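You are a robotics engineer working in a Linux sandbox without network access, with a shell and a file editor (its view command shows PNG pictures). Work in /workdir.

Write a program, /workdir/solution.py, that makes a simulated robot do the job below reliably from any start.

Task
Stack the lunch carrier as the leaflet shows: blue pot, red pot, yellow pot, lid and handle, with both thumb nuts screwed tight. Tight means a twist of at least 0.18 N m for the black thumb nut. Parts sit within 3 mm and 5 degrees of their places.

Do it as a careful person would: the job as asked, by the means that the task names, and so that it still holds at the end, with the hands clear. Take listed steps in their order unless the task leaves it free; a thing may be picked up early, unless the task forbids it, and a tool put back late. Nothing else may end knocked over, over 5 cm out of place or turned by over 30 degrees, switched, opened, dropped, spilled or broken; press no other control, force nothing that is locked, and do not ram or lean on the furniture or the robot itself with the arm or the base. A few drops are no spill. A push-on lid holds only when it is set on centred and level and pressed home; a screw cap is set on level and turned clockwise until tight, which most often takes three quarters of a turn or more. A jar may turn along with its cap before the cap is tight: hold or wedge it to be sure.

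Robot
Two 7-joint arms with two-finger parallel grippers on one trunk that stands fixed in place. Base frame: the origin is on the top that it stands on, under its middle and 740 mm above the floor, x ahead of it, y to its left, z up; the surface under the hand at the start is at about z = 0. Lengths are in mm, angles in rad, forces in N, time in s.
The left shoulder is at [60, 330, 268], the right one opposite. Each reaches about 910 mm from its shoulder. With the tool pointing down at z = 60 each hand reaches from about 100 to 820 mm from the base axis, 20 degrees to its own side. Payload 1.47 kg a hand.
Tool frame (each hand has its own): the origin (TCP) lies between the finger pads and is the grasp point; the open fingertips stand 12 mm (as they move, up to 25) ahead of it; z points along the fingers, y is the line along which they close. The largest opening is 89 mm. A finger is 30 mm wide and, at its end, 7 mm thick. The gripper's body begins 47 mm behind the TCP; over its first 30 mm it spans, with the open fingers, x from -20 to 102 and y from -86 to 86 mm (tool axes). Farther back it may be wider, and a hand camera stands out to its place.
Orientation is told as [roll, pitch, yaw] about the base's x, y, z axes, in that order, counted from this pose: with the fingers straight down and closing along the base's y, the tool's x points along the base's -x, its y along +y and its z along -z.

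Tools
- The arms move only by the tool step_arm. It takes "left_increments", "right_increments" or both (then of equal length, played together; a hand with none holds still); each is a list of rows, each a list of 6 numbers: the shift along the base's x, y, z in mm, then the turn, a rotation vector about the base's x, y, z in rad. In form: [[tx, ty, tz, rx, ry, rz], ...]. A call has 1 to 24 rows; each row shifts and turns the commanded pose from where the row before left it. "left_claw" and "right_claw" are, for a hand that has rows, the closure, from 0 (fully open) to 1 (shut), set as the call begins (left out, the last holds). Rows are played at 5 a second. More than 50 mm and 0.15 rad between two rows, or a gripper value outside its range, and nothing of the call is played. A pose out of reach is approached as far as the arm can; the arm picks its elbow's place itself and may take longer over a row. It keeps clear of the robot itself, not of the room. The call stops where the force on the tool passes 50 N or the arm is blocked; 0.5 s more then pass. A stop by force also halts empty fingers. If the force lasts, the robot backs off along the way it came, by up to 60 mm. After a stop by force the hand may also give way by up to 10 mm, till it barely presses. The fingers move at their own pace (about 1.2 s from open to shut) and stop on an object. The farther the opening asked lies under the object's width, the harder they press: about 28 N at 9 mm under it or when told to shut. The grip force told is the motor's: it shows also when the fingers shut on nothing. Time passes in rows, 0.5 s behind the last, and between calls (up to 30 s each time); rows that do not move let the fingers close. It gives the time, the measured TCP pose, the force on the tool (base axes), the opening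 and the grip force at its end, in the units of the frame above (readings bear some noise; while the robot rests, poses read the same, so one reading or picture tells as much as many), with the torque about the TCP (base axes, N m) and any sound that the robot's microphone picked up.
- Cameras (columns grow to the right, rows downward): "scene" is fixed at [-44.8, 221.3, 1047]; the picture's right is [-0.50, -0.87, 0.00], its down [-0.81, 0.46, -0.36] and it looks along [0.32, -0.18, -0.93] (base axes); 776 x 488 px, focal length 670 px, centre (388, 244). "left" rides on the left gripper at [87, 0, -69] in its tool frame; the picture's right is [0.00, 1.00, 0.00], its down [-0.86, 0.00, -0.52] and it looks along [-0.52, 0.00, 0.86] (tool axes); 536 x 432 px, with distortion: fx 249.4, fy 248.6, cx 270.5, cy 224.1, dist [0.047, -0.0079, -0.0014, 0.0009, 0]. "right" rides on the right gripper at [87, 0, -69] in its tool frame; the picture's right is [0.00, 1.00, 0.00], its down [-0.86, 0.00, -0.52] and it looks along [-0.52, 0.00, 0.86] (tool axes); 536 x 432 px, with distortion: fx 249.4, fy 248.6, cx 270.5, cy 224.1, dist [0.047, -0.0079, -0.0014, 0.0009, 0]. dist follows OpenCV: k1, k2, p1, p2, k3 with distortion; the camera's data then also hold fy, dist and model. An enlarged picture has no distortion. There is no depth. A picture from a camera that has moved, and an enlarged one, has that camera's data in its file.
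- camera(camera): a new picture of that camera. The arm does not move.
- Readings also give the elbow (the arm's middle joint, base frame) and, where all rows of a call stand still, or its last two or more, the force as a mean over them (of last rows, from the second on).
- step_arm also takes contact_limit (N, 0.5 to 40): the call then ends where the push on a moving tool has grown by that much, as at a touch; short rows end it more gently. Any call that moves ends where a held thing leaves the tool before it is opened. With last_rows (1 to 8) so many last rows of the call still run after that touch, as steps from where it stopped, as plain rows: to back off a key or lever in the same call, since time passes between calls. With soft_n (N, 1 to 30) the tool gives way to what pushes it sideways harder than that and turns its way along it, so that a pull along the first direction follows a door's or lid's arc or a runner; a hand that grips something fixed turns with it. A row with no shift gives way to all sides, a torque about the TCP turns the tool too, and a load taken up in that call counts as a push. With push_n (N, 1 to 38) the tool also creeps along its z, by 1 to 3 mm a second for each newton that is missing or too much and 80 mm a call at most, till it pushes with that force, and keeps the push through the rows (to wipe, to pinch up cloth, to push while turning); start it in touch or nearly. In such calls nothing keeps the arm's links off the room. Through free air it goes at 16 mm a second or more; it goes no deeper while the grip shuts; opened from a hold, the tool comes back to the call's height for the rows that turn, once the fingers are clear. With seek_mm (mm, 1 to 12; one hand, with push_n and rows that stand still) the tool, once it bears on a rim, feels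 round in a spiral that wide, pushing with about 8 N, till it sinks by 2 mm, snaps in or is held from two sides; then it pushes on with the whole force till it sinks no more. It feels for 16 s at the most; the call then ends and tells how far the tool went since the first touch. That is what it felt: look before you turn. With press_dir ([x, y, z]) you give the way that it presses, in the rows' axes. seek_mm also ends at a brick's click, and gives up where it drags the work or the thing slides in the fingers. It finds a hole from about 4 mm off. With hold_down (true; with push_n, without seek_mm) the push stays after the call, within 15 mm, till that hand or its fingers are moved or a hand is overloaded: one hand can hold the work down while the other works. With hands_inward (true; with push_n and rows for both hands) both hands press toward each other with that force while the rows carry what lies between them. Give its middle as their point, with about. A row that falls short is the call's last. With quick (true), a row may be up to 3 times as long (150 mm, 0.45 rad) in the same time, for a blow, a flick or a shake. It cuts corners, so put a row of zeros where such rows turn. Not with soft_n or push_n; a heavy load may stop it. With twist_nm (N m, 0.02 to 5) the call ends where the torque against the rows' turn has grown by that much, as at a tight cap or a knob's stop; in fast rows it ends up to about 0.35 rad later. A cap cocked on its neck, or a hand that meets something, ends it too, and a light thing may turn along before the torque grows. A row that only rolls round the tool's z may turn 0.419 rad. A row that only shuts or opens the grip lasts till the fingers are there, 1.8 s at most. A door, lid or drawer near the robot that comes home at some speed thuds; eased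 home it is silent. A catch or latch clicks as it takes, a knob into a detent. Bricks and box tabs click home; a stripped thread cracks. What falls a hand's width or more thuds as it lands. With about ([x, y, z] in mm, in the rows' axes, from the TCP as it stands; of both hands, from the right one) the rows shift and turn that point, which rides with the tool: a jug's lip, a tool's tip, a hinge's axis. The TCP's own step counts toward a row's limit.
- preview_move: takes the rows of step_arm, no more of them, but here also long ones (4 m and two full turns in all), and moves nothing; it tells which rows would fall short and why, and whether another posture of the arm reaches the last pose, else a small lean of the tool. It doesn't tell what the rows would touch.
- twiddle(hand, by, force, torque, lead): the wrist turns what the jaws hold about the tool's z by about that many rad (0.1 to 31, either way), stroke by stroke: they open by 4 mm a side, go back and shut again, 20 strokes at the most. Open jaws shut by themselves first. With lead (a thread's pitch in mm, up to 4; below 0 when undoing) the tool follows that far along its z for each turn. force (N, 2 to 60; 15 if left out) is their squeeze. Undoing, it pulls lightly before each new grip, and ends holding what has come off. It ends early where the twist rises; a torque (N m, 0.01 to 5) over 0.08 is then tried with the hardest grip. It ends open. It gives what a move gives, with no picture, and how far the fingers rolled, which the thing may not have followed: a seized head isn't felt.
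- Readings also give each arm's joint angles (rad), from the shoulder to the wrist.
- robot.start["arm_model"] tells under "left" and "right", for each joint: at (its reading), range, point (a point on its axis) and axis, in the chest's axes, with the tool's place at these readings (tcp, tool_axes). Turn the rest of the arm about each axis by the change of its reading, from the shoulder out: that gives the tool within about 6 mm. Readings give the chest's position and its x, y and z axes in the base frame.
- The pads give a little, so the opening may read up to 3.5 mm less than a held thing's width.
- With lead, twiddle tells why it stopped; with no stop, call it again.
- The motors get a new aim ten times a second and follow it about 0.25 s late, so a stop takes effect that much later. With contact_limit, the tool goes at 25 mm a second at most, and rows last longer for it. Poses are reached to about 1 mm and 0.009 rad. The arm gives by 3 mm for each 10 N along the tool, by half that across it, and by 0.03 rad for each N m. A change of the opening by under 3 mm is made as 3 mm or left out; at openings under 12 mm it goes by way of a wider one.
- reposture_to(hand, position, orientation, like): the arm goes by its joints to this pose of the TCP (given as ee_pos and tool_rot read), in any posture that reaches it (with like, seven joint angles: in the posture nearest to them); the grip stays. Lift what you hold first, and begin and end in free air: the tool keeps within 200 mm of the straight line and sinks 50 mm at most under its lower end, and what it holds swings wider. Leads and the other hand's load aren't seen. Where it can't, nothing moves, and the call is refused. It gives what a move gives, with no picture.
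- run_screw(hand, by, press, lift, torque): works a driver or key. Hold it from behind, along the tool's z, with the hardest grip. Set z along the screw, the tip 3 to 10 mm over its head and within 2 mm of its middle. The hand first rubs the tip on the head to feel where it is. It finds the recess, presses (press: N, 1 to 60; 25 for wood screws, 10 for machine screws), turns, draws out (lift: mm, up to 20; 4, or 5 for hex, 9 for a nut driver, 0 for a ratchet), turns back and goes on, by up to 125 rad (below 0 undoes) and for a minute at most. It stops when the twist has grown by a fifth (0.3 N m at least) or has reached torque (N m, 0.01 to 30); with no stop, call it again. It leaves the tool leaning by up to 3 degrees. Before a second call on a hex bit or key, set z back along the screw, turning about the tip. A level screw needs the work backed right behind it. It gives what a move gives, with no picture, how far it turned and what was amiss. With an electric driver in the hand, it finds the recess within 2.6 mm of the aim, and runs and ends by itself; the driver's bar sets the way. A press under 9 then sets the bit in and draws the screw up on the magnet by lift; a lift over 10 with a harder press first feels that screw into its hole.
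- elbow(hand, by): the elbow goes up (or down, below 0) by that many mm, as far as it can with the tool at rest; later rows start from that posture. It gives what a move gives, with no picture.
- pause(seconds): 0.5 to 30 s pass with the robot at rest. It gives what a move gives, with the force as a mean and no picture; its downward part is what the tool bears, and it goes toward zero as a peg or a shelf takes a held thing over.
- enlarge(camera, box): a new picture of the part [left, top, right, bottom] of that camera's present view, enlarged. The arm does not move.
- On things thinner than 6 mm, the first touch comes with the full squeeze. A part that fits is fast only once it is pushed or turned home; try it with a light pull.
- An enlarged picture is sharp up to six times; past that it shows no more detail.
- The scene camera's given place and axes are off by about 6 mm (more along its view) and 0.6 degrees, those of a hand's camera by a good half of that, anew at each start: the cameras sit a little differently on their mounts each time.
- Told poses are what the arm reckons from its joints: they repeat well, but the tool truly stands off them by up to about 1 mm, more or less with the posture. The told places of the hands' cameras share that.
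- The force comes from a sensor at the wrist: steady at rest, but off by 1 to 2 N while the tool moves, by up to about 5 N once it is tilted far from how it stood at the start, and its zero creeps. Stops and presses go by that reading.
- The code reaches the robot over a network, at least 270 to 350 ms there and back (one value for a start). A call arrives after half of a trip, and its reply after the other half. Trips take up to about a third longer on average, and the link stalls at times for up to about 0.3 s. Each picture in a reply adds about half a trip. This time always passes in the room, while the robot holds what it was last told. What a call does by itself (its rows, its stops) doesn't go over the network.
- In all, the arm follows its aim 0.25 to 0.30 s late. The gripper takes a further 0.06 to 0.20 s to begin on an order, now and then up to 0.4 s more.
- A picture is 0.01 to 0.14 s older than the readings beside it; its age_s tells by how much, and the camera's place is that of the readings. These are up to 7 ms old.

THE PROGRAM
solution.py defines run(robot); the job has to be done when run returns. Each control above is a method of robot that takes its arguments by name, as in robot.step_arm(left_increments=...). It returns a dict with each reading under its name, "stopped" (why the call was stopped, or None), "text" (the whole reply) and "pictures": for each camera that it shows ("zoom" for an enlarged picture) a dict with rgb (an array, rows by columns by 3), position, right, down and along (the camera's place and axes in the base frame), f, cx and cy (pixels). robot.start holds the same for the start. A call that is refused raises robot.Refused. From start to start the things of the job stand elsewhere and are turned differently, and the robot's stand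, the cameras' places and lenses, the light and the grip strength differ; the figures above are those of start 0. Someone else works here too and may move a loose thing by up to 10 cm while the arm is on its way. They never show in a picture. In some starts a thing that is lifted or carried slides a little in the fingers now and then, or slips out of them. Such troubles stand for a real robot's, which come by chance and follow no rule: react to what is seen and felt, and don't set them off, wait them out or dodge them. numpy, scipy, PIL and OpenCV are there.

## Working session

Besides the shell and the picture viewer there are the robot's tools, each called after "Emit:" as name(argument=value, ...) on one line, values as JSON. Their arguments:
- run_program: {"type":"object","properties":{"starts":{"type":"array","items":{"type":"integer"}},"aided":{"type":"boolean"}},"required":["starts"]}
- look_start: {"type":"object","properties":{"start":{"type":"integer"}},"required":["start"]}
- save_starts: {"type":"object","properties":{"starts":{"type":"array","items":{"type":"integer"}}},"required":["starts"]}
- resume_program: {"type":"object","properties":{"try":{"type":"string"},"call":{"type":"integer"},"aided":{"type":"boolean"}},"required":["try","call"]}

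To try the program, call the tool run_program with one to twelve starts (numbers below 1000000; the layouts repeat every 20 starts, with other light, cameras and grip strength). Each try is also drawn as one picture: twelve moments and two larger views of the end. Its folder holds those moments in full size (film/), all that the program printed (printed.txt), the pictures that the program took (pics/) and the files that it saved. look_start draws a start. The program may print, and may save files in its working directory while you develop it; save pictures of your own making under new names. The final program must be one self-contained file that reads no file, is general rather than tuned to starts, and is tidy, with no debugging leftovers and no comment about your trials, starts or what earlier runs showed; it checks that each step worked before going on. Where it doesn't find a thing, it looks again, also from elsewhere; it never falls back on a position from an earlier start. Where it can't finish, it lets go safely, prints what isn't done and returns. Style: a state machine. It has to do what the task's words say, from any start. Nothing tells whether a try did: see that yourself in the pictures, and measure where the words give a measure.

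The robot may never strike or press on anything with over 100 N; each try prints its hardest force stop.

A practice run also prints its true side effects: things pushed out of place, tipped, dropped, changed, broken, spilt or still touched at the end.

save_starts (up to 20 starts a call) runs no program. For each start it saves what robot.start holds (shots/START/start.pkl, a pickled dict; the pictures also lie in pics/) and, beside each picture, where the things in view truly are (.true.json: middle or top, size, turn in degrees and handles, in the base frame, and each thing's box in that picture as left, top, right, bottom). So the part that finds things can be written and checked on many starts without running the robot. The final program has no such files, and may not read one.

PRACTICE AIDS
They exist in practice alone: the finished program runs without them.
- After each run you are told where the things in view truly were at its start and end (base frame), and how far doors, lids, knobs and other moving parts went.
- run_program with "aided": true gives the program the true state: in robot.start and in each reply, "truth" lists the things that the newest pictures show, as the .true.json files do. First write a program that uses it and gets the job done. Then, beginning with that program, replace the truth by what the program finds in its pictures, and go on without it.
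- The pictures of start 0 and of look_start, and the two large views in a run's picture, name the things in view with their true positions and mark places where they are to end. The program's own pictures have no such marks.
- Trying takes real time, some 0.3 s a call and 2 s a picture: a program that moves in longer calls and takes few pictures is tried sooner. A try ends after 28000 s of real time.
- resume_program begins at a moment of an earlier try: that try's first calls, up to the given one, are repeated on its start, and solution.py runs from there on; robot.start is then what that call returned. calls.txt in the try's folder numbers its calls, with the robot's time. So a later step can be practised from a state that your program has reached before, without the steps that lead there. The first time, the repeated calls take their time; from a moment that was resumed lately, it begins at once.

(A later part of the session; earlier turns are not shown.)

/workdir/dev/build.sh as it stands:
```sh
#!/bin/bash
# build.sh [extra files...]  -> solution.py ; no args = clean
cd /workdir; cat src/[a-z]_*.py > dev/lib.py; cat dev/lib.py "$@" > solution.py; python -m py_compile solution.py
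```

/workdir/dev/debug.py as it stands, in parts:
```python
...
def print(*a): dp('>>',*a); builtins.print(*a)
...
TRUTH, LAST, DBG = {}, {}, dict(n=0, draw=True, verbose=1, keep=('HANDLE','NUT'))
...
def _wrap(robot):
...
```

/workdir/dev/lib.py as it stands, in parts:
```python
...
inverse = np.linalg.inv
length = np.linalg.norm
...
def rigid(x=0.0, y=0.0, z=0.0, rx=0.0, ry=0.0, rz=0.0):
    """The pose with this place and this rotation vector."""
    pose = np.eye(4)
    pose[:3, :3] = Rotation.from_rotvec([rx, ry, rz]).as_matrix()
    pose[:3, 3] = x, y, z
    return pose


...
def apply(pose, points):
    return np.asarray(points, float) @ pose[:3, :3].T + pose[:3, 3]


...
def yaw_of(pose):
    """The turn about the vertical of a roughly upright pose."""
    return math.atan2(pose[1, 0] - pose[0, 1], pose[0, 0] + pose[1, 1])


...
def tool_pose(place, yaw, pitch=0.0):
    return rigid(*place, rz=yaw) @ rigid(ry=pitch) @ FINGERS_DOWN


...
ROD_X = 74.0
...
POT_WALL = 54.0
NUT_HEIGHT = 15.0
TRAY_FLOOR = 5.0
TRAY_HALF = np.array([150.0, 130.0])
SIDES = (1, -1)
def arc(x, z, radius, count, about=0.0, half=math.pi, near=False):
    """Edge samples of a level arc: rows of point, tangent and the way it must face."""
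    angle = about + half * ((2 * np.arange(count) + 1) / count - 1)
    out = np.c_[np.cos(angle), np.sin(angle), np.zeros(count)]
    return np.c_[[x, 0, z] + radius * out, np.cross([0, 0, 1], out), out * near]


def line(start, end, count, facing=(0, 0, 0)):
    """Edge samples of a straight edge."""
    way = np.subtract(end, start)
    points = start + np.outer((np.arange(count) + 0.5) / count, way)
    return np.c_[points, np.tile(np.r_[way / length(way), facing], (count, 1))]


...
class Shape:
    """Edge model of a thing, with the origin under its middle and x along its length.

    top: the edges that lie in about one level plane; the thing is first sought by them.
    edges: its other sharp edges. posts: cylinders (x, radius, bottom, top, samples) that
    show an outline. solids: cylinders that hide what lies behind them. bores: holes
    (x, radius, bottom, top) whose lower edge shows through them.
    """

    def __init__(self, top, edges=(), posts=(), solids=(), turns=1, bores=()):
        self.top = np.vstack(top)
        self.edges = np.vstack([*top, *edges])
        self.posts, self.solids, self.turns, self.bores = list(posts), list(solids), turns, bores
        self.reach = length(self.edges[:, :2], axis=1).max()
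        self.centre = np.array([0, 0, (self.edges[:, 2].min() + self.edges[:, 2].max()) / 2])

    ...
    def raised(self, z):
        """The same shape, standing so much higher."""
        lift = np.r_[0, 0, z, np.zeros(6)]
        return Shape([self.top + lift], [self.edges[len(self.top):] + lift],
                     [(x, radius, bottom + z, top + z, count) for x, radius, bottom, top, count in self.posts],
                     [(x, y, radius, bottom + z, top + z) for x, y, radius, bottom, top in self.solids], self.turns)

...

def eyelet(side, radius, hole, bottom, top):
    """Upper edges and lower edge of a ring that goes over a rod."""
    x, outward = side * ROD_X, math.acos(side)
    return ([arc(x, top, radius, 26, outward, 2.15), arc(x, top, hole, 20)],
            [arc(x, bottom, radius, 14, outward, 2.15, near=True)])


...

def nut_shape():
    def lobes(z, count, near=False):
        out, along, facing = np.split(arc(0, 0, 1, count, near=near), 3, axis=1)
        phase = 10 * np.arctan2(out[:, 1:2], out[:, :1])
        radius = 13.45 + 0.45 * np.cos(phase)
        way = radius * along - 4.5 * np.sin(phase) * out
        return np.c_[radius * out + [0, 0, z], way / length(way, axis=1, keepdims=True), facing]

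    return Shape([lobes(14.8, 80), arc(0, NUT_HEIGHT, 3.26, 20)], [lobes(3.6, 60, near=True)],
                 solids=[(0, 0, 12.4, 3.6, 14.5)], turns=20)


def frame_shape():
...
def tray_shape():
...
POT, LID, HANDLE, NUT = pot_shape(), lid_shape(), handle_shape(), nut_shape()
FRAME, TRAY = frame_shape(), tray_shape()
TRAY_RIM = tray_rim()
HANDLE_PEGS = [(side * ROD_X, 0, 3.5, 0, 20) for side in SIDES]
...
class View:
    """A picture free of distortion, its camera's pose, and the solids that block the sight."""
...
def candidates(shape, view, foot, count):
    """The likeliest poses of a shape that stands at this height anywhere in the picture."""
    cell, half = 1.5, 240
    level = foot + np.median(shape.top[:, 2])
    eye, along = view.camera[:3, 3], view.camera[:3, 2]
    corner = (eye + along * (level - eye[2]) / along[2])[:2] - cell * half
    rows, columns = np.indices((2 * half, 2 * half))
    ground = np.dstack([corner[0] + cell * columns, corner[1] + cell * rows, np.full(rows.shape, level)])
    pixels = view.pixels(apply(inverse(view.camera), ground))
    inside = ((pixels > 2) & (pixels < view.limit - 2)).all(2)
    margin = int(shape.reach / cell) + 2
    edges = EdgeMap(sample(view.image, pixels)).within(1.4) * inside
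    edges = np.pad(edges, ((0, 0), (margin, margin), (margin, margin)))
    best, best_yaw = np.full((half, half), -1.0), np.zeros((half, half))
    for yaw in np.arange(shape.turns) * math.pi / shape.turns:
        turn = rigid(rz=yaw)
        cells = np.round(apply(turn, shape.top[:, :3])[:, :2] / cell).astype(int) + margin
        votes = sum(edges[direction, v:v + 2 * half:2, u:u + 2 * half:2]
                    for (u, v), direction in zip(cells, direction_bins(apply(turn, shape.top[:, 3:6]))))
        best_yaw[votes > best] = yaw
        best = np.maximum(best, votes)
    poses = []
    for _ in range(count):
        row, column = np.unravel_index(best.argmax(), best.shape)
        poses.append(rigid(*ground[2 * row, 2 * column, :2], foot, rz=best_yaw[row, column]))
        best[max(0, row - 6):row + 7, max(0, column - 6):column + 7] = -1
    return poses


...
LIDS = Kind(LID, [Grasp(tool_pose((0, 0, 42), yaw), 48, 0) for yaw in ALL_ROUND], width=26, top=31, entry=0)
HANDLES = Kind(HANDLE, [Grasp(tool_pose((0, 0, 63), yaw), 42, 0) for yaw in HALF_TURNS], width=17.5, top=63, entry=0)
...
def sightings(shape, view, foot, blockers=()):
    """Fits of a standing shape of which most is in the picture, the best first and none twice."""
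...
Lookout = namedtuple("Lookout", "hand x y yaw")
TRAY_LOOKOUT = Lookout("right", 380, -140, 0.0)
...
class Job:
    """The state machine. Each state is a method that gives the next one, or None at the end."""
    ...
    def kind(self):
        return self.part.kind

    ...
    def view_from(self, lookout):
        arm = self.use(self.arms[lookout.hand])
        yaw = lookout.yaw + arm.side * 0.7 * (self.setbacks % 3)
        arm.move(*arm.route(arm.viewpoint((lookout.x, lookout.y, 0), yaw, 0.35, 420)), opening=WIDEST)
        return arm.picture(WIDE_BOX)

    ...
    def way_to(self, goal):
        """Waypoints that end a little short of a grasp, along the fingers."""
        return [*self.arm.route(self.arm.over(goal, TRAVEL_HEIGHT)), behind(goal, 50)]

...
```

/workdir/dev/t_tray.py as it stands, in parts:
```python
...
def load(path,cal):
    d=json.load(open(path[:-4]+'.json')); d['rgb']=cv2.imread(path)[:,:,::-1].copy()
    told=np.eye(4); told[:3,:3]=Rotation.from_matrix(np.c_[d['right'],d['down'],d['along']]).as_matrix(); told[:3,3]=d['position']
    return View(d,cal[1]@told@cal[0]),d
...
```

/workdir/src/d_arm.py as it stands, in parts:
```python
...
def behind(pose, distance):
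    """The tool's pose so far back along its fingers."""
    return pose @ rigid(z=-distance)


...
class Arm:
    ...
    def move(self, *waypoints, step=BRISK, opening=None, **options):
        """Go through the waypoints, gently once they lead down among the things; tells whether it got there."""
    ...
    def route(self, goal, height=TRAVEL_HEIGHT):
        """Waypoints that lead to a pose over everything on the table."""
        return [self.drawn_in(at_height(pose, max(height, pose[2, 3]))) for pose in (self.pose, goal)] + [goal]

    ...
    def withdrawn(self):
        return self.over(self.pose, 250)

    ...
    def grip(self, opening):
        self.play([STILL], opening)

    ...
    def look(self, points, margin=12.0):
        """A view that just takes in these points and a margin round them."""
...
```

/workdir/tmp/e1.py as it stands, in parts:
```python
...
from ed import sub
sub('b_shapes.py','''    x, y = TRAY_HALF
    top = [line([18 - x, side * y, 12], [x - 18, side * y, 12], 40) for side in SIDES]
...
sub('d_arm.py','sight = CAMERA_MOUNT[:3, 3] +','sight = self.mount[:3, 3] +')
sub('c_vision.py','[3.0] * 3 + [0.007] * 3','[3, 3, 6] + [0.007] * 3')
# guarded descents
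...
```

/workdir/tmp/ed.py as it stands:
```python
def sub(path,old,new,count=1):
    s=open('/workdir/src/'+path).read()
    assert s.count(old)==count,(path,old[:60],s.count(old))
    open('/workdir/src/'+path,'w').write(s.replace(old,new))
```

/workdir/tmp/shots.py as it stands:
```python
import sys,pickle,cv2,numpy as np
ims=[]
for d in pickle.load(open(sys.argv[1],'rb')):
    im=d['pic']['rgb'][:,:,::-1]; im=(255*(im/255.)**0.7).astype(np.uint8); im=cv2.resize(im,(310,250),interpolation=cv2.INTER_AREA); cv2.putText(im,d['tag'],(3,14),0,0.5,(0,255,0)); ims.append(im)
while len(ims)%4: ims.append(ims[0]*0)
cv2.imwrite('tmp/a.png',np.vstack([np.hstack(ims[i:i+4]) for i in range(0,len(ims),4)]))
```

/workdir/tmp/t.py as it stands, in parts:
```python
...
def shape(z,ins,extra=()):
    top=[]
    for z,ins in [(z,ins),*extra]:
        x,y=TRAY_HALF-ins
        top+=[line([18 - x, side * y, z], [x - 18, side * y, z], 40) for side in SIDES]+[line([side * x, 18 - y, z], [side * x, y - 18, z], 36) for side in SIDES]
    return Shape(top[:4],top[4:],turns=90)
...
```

View /workdir/tmp/a.png

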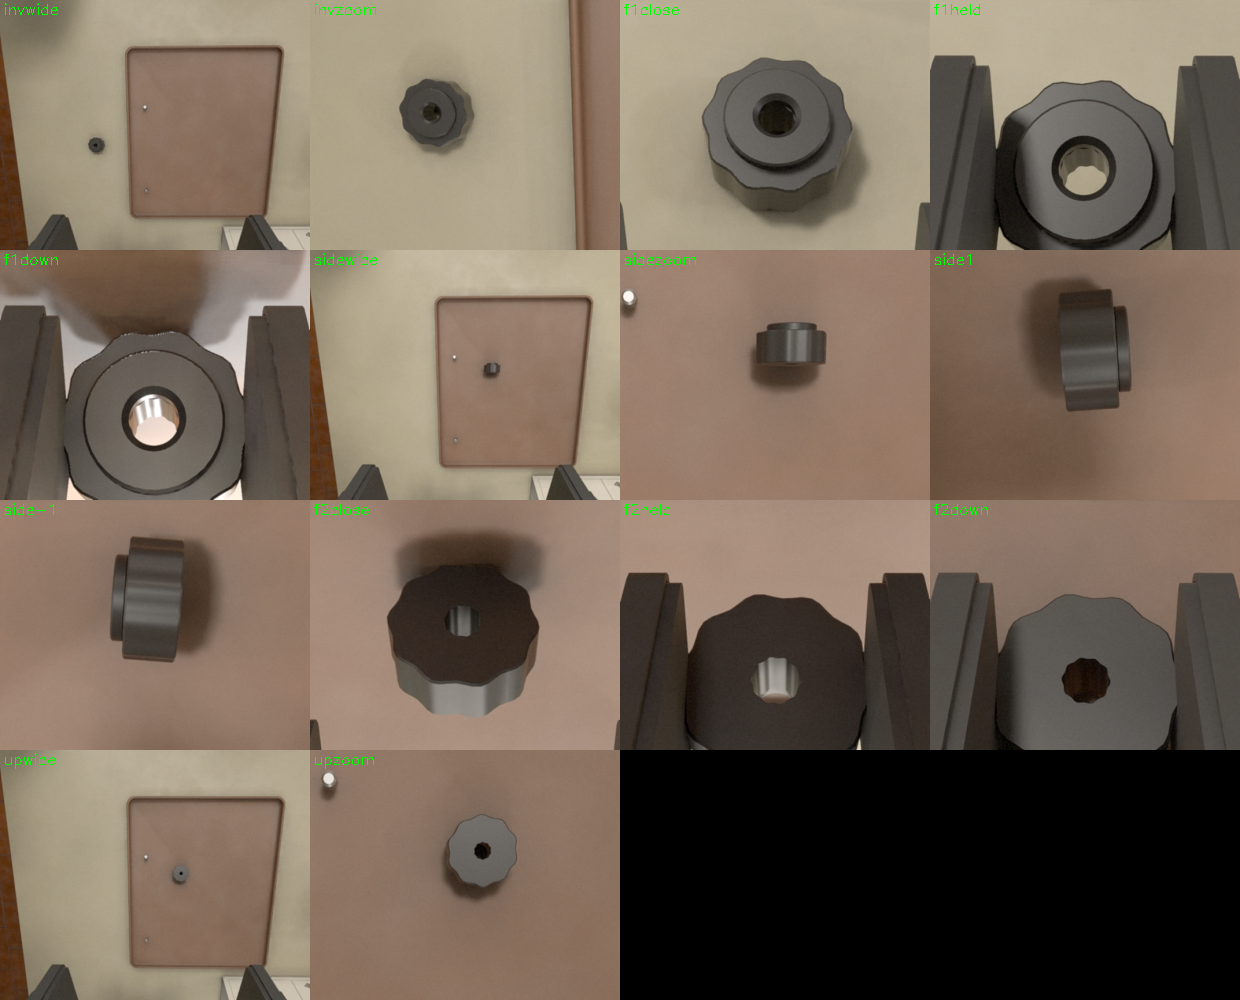

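```bash
cd /workdir && cat > dev/x_topple.py <<'EOF'

def run(robot):
    _wrap(robot); job=Job(robot); shots=[]
    # straight to the handle and a nut, by the truth
    view=job.view_from(TRAY_LOOKOUT); arm=job.arm
    def find(n): return [t for t in TRUTH['now'] if n in t['name']]
    def shoot(tag,view):
        shots.append(dict(tag=tag,pic=view.pic,cam=view.camera,block=view.blockers,truth=TRUTH['now'])); pickle.dump(shots,open('shots.pkl','wb'))
    def hold(c,yaw,pitch,xc,d): return tool_pose(c,yaw,pitch)@rigid(-xc,0,d-24.3)
    def carry(kind,c,yaw,to):
        g=rigid(*c,rz=yaw)@kind.grasps[0].pose
        arm.move(*job.way_to(g),opening=kind.grasps[0].opening); arm.move(g,step=4); arm.grip(0); arm.move(rigid(z=60)@g,step=10)
        arm.move(*arm.route(to,200)); arm.grip(60); arm.move(arm.withdrawn())
    lid=find('lid')[0]; carry(LIDS,(*lid['centre'][:2],5),-1.0,tool_pose((170,60,43),-1.0))
    job.view_from(TRAY_LOOKOUT)
    h=find('handle')[0]; hx,hy,_=h['centre']
    carry(HANDLES,(hx,hy,5),math.radians(h['yaw']),tool_pose((hx-90,hy+130,130),-0.9)@rigid(rx=0.25))
    job.view_from(TRAY_LOOKOUT); print(find('handle'))
    n=max(find('nut'),key=lambda t:t['centre'][0]); c=n['centre']; g=hold((c[0],c[1],c[2]+1.8),-1.2,1.0,-8,2.3)
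    print(arm.move(*job.way_to(g),opening=38)); arm.move(behind(g,25)); arm.move(g,step=3,contact_limit=3); arm.grip(0); arm.move(rigid(z=25)@g,step=8)
    g=hold((hx,hy,18.8),-0.5,-0.45,-8,2.3); arm.move(*arm.route(rigid(z=20)@g,150)); arm.move(rigid(z=-10)@g,step=1.5,contact_limit=2.5); arm.grip(40); arm.move(behind(arm.pose,25)); arm.move(arm.withdrawn())
    for x,y,yaw in ((380,-140,0),(250,-170,0),(330,-40,0),(360,-330,-0.8),(470,-200,-0.7),(300,-100,-1.4),(270,-280,-0.3),(450,-80,-0.3)):
        shoot('wide%d,%d'%(x,y),job.view_from(Lookout('right',x,y,yaw)))
        n=[t for t in find('nut') if t['tilt']>45]
        if n: shoot('zoom',arm.look(np.array([n[0]['centre']]),26))
    print(find('nut'))
    c=find('handle')[0]['centre']
    for yaw,pitch in ((0,0.9),(-1.6,0.9),(-0.8,-0.45),(-2.4,0)):
        arm.move(*arm.route(behind(tool_pose(c,yaw,pitch),90))); shoot('handle',arm.look(np.array([c]),90))
EOF
dev/build.sh dev/debug.py dev/x_topple.py
```

```text
(no output)
```

Emit:
run_program(starts=[40,56,58], aided=true)

```text
start 40: the program ran to its end; ended at 191 s after 64 calls; force stops 0; side effects: none; picture: runs/028_start40/film.png
truly, at the start (base frame, mm): lunch carrier frame middle [363.0, 185.0, 88.0], turned -141.0 degrees; blue lunch pot middle [421.0, 484.0, 27.0], turned -82.0 degrees; red lunch pot middle [428.0, -59.0, 27.0], turned -91.0 degrees; yellow lunch pot middle [276.0, 464.0, 27.0], turned -82.0 degrees; white lunch pot lid middle [281.0, -27.0, 21.0], turned -91.0 degrees; carrying handle middle [372.0, -186.0, 41.0], turned -1.0 degrees; black thumb nut middle [185.0, -162.0, 8.0], turned -170.0 degrees; black thumb nut middle [290.0, -126.0, 13.0], turned 79.0 degrees; brown parts tray middle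 [355.0, -87.0, 9.0], turned -91.0 degrees; lunch carrier leaflet middle [635.0, 192.0, 133.0], turned -91.0 degrees; brown parts tray middle [349.0, 474.0, 7.0], turned -82.0 degrees
truly, at the end (base frame, mm): lunch carrier frame middle [363.0, 185.0, 88.0], turned -141.0 degrees; blue lunch pot middle [421.0, 484.0, 27.0], turned -82.0 degrees; red lunch pot middle [428.0, -59.0, 27.0], turned -91.0 degrees; yellow lunch pot middle [276.0, 464.0, 27.0], turned -82.0 degrees; white lunch pot lid middle [170.0, 57.0, 23.0], turned -91.0 degrees; carrying handle middle [264.0, -69.0, 16.0], turned -51.0 degrees; black thumb nut middle [185.0, -162.0, 8.0], turned -170.0 degrees; black thumb nut middle [279.0, -124.0, 13.0], turned 72.0 degrees; brown parts tray middle [355.0, -87.0, 9.0], turned -91.0 degrees; lunch carrier leaflet middle [635.0, 192.0, 133.0], turned -91.0 degrees; brown parts tray middle [349.0, 474.0, 7.0], turned -82.0 degrees
[{'name': 'carrying handle', 'centre': [264.0, -72.0, 16.0], 'size': [171.0, 23.0, 72.0], 'yaw': -52.0, 'tilt': 95, 'foot_top_z': [2.0, 31.0]}]
True
[{'name': 'black thumb nut', 'centre': [185.0, -162.0, 8.0], 'size': [28.0, 28.0, 15.0], 'yaw': -170.0, 'tilt': 0, 'foot_top_z': [0.0, 15.0]}, {'name': 'black thumb nut', 'centre': [279.0, -124.0, 13.0], 'size': [28.0, 28.0, 15.0], 'yaw': 72.0, 'tilt': 0, 'foot_top_z': [5.0, 20.0]}]

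start 56: the program ran to its end; ended at 187 s after 72 calls; force stops 0; side effects: none; picture: runs/028_start56/film.png
truly, at the start (base frame, mm): lunch carrier frame middle [291.0, 117.0, 88.0], turned 175.0 degrees; blue lunch pot middle [365.0, 440.0, 27.0], turned -81.0 degrees; red lunch pot middle [393.0, -85.0, 27.0], turned -90.0 degrees; yellow lunch pot middle [221.0, 418.0, 27.0], turned -81.0 degrees; white lunch pot lid middle [245.0, -57.0, 21.0], turned -90.0 degrees; carrying handle middle [340.0, -213.0, 41.0], turned 0.0 degrees; black thumb nut middle [144.0, -112.0, 8.0], turned 72.0 degrees; black thumb nut middle [292.0, -152.0, 13.0], turned -117.0 degrees; lunch carrier leaflet middle [584.0, 95.0, 133.0], turned -90.0 degrees; brown parts tray middle [320.0, -115.0, 9.0], turned -90.0 degrees; brown parts tray middle [293.0, 429.0, 7.0], turned -81.0 degrees
truly, at the end (base frame, mm): lunch carrier frame middle [291.0, 117.0, 88.0], turned 175.0 degrees; blue lunch pot middle [365.0, 440.0, 27.0], turned -81.0 degrees; red lunch pot middle [393.0, -86.0, 27.0], turned -90.0 degrees; yellow lunch pot middle [221.0, 418.0, 27.0], turned -81.0 degrees; white lunch pot lid middle [171.0, 60.0, 22.0], turned -92.0 degrees; carrying handle middle [236.0, -96.0, 16.0], turned -43.0 degrees; black thumb nut middle [144.0, -112.0, 8.0], turned 72.0 degrees; black thumb nut middle [324.0, -228.0, 13.0], turned -173.0 degrees; brown parts tray middle [320.0, -116.0, 9.0], turned -90.0 degrees; lunch carrier leaflet middle [584.0, 95.0, 133.0], turned -90.0 degrees; brown parts tray middle [293.0, 429.0, 7.0], turned -81.0 degrees
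[{'name': 'carrying handle', 'centre': [236.0, -96.0, 16.0], 'size': [171.0, 23.0, 72.0], 'yaw': -43.0, 'tilt': 95, 'foot_top_z': [2.0, 31.0]}]
True
[{'name': 'black thumb nut', 'centre': [144.0, -112.0, 8.0], 'size': [28.0, 28.0, 15.0], 'yaw': 72.0, 'tilt': 0, 'foot_top_z': [0.0, 15.0]}, {'name': 'black thumb nut', 'centre': [324.0, -228.0, 13.0], 'size': [28.0, 28.0, 15.0], 'yaw': -173.0, 'tilt': 180, 'foot_top_z': [5.0, 20.0]}]

start 58: the program ran to its end; ended at 192 s after 72 calls; force stops 0; side effects: none; picture: runs/028_start58/film.png
truly, at the start (base frame, mm): lunch carrier frame middle [285.0, 118.0, 88.0], turned -4.0 degrees; blue lunch pot middle [415.0, 419.0, 27.0], turned -90.0 degrees; red lunch pot middle [443.0, -85.0, 27.0], turned -90.0 degrees; yellow lunch pot middle [269.0, 418.0, 27.0], turned -90.0 degrees; white lunch pot lid middle [295.0, -57.0, 21.0], turned -90.0 degrees; carrying handle middle [390.0, -213.0, 41.0], turned 0.0 degrees; black thumb nut middle [320.0, -155.0, 13.0], turned -90.0 degrees; black thumb nut middle [266.0, -206.0, 13.0], turned 33.0 degrees; brown parts tray middle [370.0, -115.0, 9.0], turned -90.0 degrees; lunch carrier leaflet middle [635.0, 145.0, 133.0], turned -90.0 degrees; brown parts tray middle [342.0, 419.0, 7.0], turned -90.0 degrees
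truly, at the end (base frame, mm): lunch carrier frame middle [285.0, 118.0, 88.0], turned -4.0 degrees; blue lunch pot middle [415.0, 419.0, 27.0], turned -90.0 degrees; red lunch pot middle [443.0, -85.0, 27.0], turned -90.0 degrees; yellow lunch pot middle [269.0, 418.0, 27.0], turned -90.0 degrees; white lunch pot lid middle [170.0, 60.0, 16.0], turned -90.0 degrees; carrying handle middle [271.0, -125.0, 16.0], turned -71.0 degrees; black thumb nut middle [388.0, -217.0, 18.0], turned -119.0 degrees; black thumb nut middle [266.0, -206.0, 13.0], turned 33.0 degrees; brown parts tray middle [370.0, -115.0, 9.0], turned -90.0 degrees; lunch carrier leaflet middle [635.0, 145.0, 133.0], turned -90.0 degrees; brown parts tray middle [342.0, 419.0, 7.0], turned -90.0 degrees
[{'name': 'carrying handle', 'centre': [273.0, -125.0, 16.0], 'size': [171.0, 23.0, 72.0], 'yaw': -71.0, 'tilt': 95, 'foot_top_z': [2.0, 31.0]}]
True
[{'name': 'black thumb nut', 'centre': [388.0, -217.0, 18.0], 'size': [28.0, 28.0, 15.0], 'yaw': -119.0, 'tilt': 90, 'foot_top_z': [0.0, 36.0]}, {'name': 'black thumb nut', 'centre': [266.0, -206.0, 13.0], 'size': [28.0, 28.0, 15.0], 'yaw': 33.0, 'tilt': 0, 'foot_top_z': [5.0, 20.0]}]
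```

```bash
cd /workdir; python tmp/shots.py runs/028_start58/shots.pkl; grep '!' runs/028_start56/dbg.txt runs/028_start40/dbg.txt | cut -c1-220
```

```text
runs/028_start56/dbg.txt:   ! step_arm stopped in row 8 (right hand): the force on the tool changed [169.8, 60.7, 48.6] [-0.2, 0.1, 0.3] 25.7
runs/028_start56/dbg.txt:   ! step_arm stopped in row 8 (right hand): the force on the tool changed [336.1, -246.4, 38.7] [-0.8, 0.0, 0.7] 37.6
runs/028_start56/dbg.txt:   ! step_arm stopped in row 10 (right hand): the force on the tool change [325.2, -205.3, 45.0] [0.2, -0.2, 0.5] 0.0
runs/028_start40/dbg.txt:   ! step_arm stopped in row 8 (right hand): the force on the tool changed [170.0, 61.4, 49.7] [-0.8, 0.7, 0.9] 25.6
runs/028_start40/dbg.txt:   ! step_arm stopped in row 8 (right hand): the force on the tool changed [291.3, -151.7, 38.5] [0.1, 0.1, -0.1] 37.9
runs/028_start40/dbg.txt:   ! step_arm stopped in row 17 (right hand): the force on the tool change [357.4, -177.8, 33.8] [-0.2, 0.1, 0.5] 0.0
```

View /workdir/tmp/a.png

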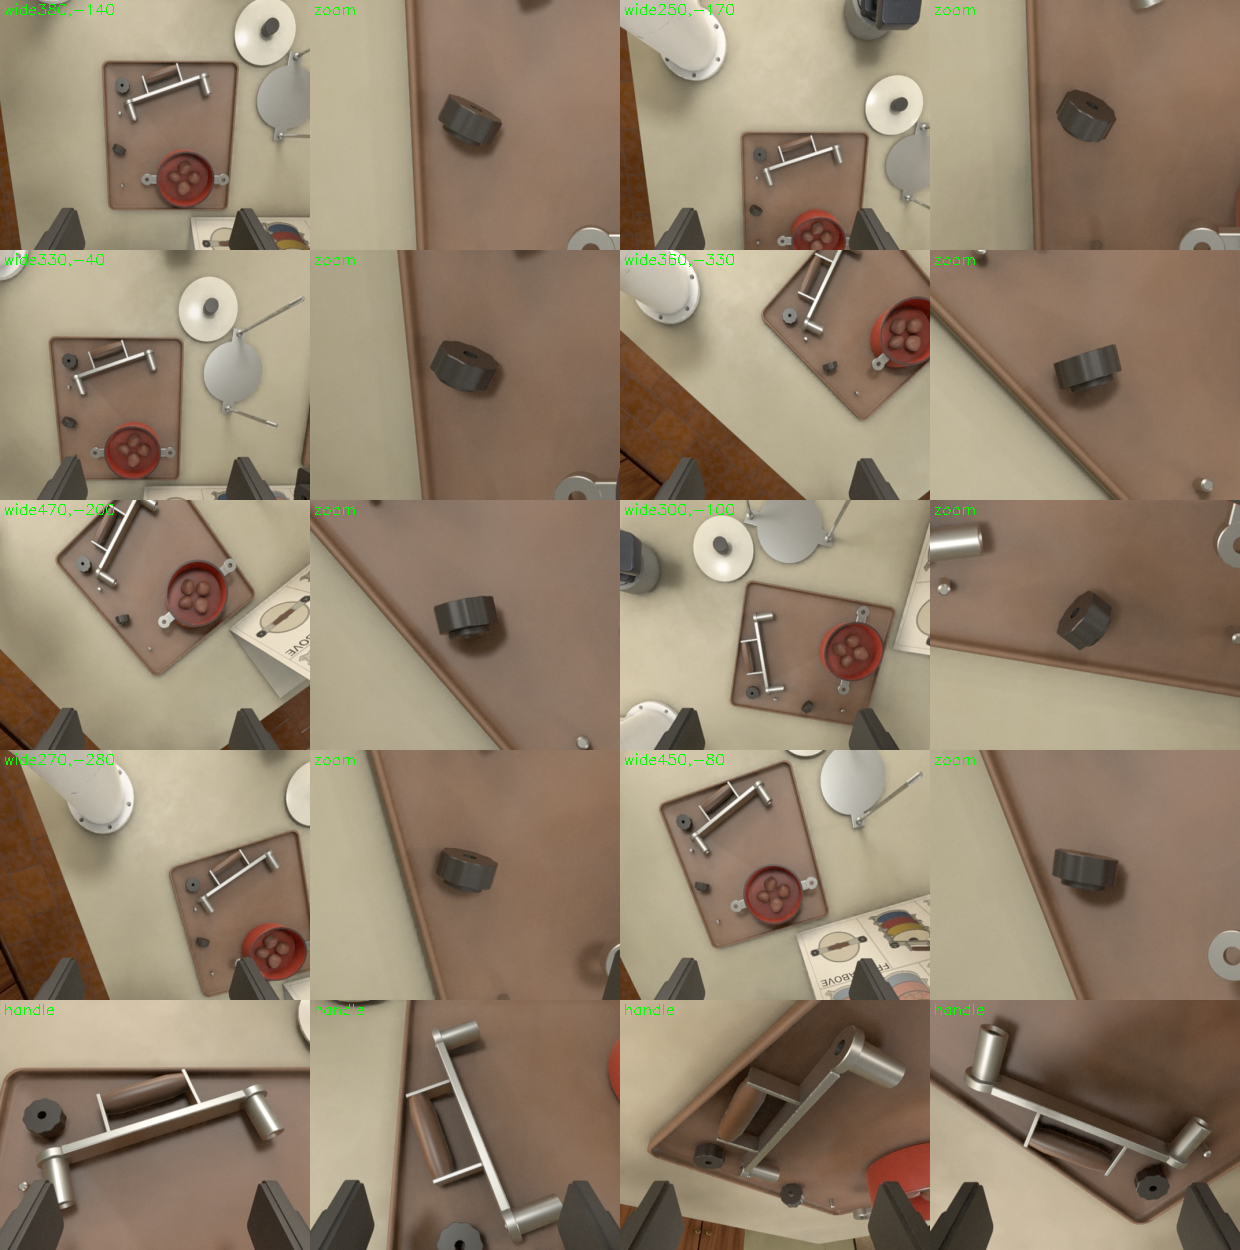

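```bash
cd /workdir && cat > tmp/e4.py <<'EOF'
import sys; sys.path.insert(0,'/workdir/tmp')
from ed import sub
sub('b_shapes.py','''def eyelet(side''','''class Tipped(Shape):
    """A shape turned about its x by an angle, with the point at middle on its z axis at this height."""

    def __init__(self, shape, angle, middle, height, solids, turns):
        self.upright, self.pose = shape, rigid(z=height, rx=angle) @ rigid(z=-middle)
        points, tangents = self.seen_from(np.array([0, 0, 400]))
        super().__init__([np.c_[points, tangents, 0 * points]], solids=solids, turns=turns)
        self.yaws = np.r_[self.yaws, self.yaws + math.pi]

    def seen_from(self, eye):
        points, tangents = self.upright.seen_from(apply(inverse(self.pose), eye))
        return apply(self.pose, points), tangents @ self.pose[:3, :3].T


def eyelet(side''')
sub('b_shapes.py','''        self.posts, self.solids, self.turns, self.bores = list(posts), list(solids), turns, bores
''','''        self.posts, self.solids, self.bores = list(posts), list(solids), bores
        self.yaws = np.arange(turns) * math.pi / turns
''')
sub('b_shapes.py','bottom, top in self.solids], self.turns)','bottom, top in self.solids])')
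sub('b_shapes.py','''    (x, radius, bottom, top) whose lower edge shows through them.
''','''    (x, radius, bottom, top) whose lower edge shows through them. turns: in how many steps
    it is sought through half a turn.
''')
sub('c_vision.py','for yaw in np.arange(shape.turns) * math.pi / shape.turns:','for yaw in shape.yaws:')
sub('b_shapes.py','''def nut_shape():
    def lobes(z, count, near=False):
        out, along, facing = np.split(arc(0, 0, 1, count, near=near), 3, axis=1)
        phase = 10 * np.arctan2(out[:, 1:2], out[:, :1])
        radius = 13.45 + 0.45 * np.cos(phase)
        way = radius * along - 4.5 * np.sin(phase) * out
        return np.c_[radius * out + [0, 0, z], way / length(way, axis=1, keepdims=True), facing]

    return Shape([lobes(14.8, 80), arc(0, NUT_HEIGHT, 3.26, 20)], [lobes(3.6, 60, near=True)],
                 solids=[(0, 0, 12.4, 3.6, 14.5)], turns=20)
''','''def toppled_handle_shape():
    plates = [line([side * x, 6.85, 38], [side * x, 6.85, 70], 14) for side in SIDES for x in (32.3, 34.6)]
    solids = [(x, -5, 14, 0, 22) for x in range(-75, 76, 15)] + [(x, -25, 12, 0, 20) for x in (-25, 0, 25)]
    return Tipped(Shape([HANDLE.edges], plates, HANDLE.posts, HANDLE.solids), TOPPLED, 36, 11.2,
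                  solids + [(side * ROD_X, y, 8, 0, 22) for side in SIDES for y in (15, 28)], turns=60)


def lobes(z, count, near=False):
    """Edge samples of a nut's wavy rim."""
    out, along, facing = np.split(arc(0, 0, 1, count, near=near), 3, axis=1)
    phase = 10 * np.arctan2(out[:, 1:2], out[:, :1])
    radius = 13.45 + 0.45 * np.cos(phase)
    way = radius * along - 4.5 * np.sin(phase) * out
    return np.c_[radius * out + [0, 0, z], way / length(way, axis=1, keepdims=True), facing]


def nut_shape():
    return Shape([lobes(14.8, 80), arc(0, NUT_HEIGHT, 3.26, 20)], [lobes(3.6, 60, near=True)],
                 solids=[(0, 0, 12.4, 3.6, 14.5)], turns=20)


def tipped_nut_shape(angle, height):
    edges = [lobes(14.8, 60), lobes(3.6, 60), arc(0, 0.2, 9.6, 60), arc(0, 0, 4.3, 24), arc(0, NUT_HEIGHT, 3.26, 20)]
    solids = [(0, 0, 12.6, 3.9, 14.5), (0, 0, 9.0, 0.5, 4)]
    return Tipped(Shape(edges, (), [(0, 13.7, 4, 14.5, 10), (0, 9.6, 0.5, 3.5, 3)], solids), angle, NUT_MIDDLE, height,
                  [(0, 0, 14, 0, 2 * height)], turns=12)
''')
sub('b_shapes.py','NUT_HEIGHT = 15.0\n','NUT_HEIGHT, NUT_MIDDLE = 15.0, 9.3\nTOPPLED = math.radians(95)\n')
sub('b_shapes.py','FRAME, TRAY = frame_shape(), tray_shape()\n','''TOPPLED_HANDLE = toppled_handle_shape()
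NUT_ON_SIDE, NUT_ON_HEAD = tipped_nut_shape(math.pi / 2, 13.2), tipped_nut_shape(math.pi, 5.7)
FRAME, TRAY = frame_shape(), tray_shape()
''')
EOF
python tmp/e4.py; dev/build.sh; cat > tmp/t_lie.py <<'EOF'
import sys,glob,pickle,time; sys.path.insert(0,'/workdir/dev')
from lib import *
np.set_printoptions(precision=0,suppress=True,linewidth=200)
def ps(f): return '%s/%d %.2f'%(f.pose[:3,3],math.degrees(yaw_of(f.pose)),f.score)
for r in sys.argv[1:]:
  for d in pickle.load(open('/workdir/runs/%s/shots.pkl'%r,'rb')):
    if 'wide' not in d['tag']: continue
    v=View(d['pic'],d['cam'],d['block']); t0=time.time()
    tn=[(t['centre'][:2],t['tilt']) for t in d['truth'] if 'nut' in t['name'] and t['tilt']>40]
    print(r,d['tag'],'H',*[ps(f) for f in sightings(TOPPLED_HANDLE,v,5)[:2]],'| up',*[ps(f) for f in sightings(HANDLE,v,5)[:1]],'%.1fs'%(time.time()-t0))
    if tn: print('      N',tn,*[ps(f) for f in sightings(NUT_ON_SIDE,v,2.5)[:4]])
EOF
python tmp/t_lie.py 028_start58 028_start40 027_start41
```

```text
028_start58 wide380,-140 H [ 269. -123.    3.]/-71 0.43 [ 361. -239.   12.]/179 0.27 | up [442. -84.   3.]/89 0.23 3.0s
      N [([388.0, -217.0], 90)] [ 294. -175.    1.]/105 0.21 [ 266. -134.   -1.]/-71 0.20 [ 271. -105.    1.]/111 0.17 [520. -19.   2.]/-68 0.11
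028_start58 wide250,-170 H [ 269. -124.    0.]/-71 0.35 [ 337. -439.    4.]/0 0.24 | up [237. -82.   3.]/111 0.16 2.9s
      N [([388.0, -217.0], 90)]
028_start58 wide330,-40 H [ 268. -124.    2.]/-71 0.42 [257.   7.   5.]/1 0.33 | up [441. -85.   3.]/89 0.21 2.6s
      N [([388.0, -217.0], 90)] [ 269. -142.    4.]/-71 0.33 [ 248. -144.    5.]/106 0.21 [523.  85.  -1.]/-91 0.14 [519. -19.   7.]/-122 0.06
028_start58 wide360,-330 H [ 260. -497.    3.]/0 0.30 [ 248. -533.    5.]/90 0.29 | up [ 298. -498.    7.]/0 0.21 2.9s
      N [([388.0, -217.0], 90)] [ 271. -103.   -9.]/108 0.42
028_start58 wide470,-200 H [ 270. -122.    3.]/-71 0.52 [ 372. -234.    6.]/179 0.41 | up [442. -82.   4.]/89 0.26 2.7s
      N [([388.0, -217.0], 90)] [682.  -9.  -6.]/20 0.23 [625. -31.  -5.]/18 0.18 [ 272. -126.    3.]/106 0.14 [ 267. -103.    0.]/-69 0.13
028_start58 wide300,-100 H [ 270. -122.    3.]/-71 0.37 [ 227. -119.   -0.]/90 0.29 | up [443. -83.   4.]/89 0.21 2.8s
      N [([388.0, -217.0], 90)] [584. -59.   6.]/173 0.37 [ 281. -133.   -1.]/110 0.33 [ 274. -110.   -1.]/105 0.32 [ 252. -147.    2.]/106 0.28
028_start58 wide270,-280 H [ 270. -123.    1.]/-71 0.40 [ 101. -477.   -1.]/0 0.27 | up [ 271. -540.    5.]/0 0.20 2.9s
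      N [([388.0, -217.0], 90)] [ 315. -194.    4.]/17 0.31
028_start58 wide450,-80 H [ 269. -123.    3.]/-71 0.46 [418.   6.   9.]/0 0.34 | up [441. -84.   4.]/89 0.25 3.0s
      N [([388.0, -217.0], 90)] [617. -59.   1.]/1 0.56 [639. 177.   2.]/76 0.21 [ 255. -147.    2.]/106 0.19 [ 266. -102.    1.]/-69 0.11
028_start40 wide380,-140 H [268. -70.   1.]/-50 0.46 [ 366. -434.    2.]/-179 0.21 | up [507. -70.   3.]/86 0.21 2.9s
028_start40 wide250,-170 H [ 391. -457.    3.]/-1 0.30 [268. -68.   0.]/-50 0.29 | up [ 221. -125.    5.]/89 0.20 2.8s
028_start40 wide330,-40 H [268. -69.   2.]/-50 0.45 [415.  35.  -4.]/0 0.33 | up [433. -58.   5.]/88 0.21 2.8s
028_start40 wide360,-330 H [ 289. -554.    3.]/0 0.33 [ 356. -487.    4.]/0 0.32 | up [ 338. -408.    2.]/0 0.27 2.9s
028_start40 wide470,-200 H [ 340. -212.    7.]/178 0.40 [ 406. -398.    5.]/0 0.31 | up [430. -60.   3.]/88 0.25 2.7s
028_start40 wide300,-100 H [263. -72.   2.]/-50 0.47 [391.  30.  14.]/0 0.30 | up [428. -61.   5.]/89 0.22 3.0s
028_start40 wide270,-280 H [ 280. -491.    5.]/-89 0.40 [267. -70.   3.]/-50 0.34 | up [  67. -460.    5.]/0 0.20 2.9s
028_start40 wide450,-80 H [267. -71.  -0.]/-50 0.52 [410.  36.   7.]/0 0.30 | up [ 490. -122.    7.]/90 0.21 2.7s
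027_start41 invwide H [ 360. -187.    7.]/-179 0.36 [ 394. -187.    7.]/-179 0.36 | up [516. -61.  10.]/89 0.26 2.8s
      N [([380.0, -252.0], 180)] [526.  -0.   5.]/-70 0.21 [ 523. -100.    5.]/102 0.09
027_start41 sidewide H [ 422. -191.    9.]/0 0.27 [ 371. -192.    8.]/0 0.27 | up [515. -60.   8.]/88 0.24 2.7s
      N [([335.0, -99.0], 90)] [526.   3.   6.]/-73 0.21 [ 523. -130.    6.]/91 0.10 [523. -91.   6.]/96 0.10
027_start41 upwide H [ 390. -187.    7.]/179 0.37 [ 347. -187.    7.]/179 0.35 | up [512. -52.  10.]/89 0.17 2.8s
```

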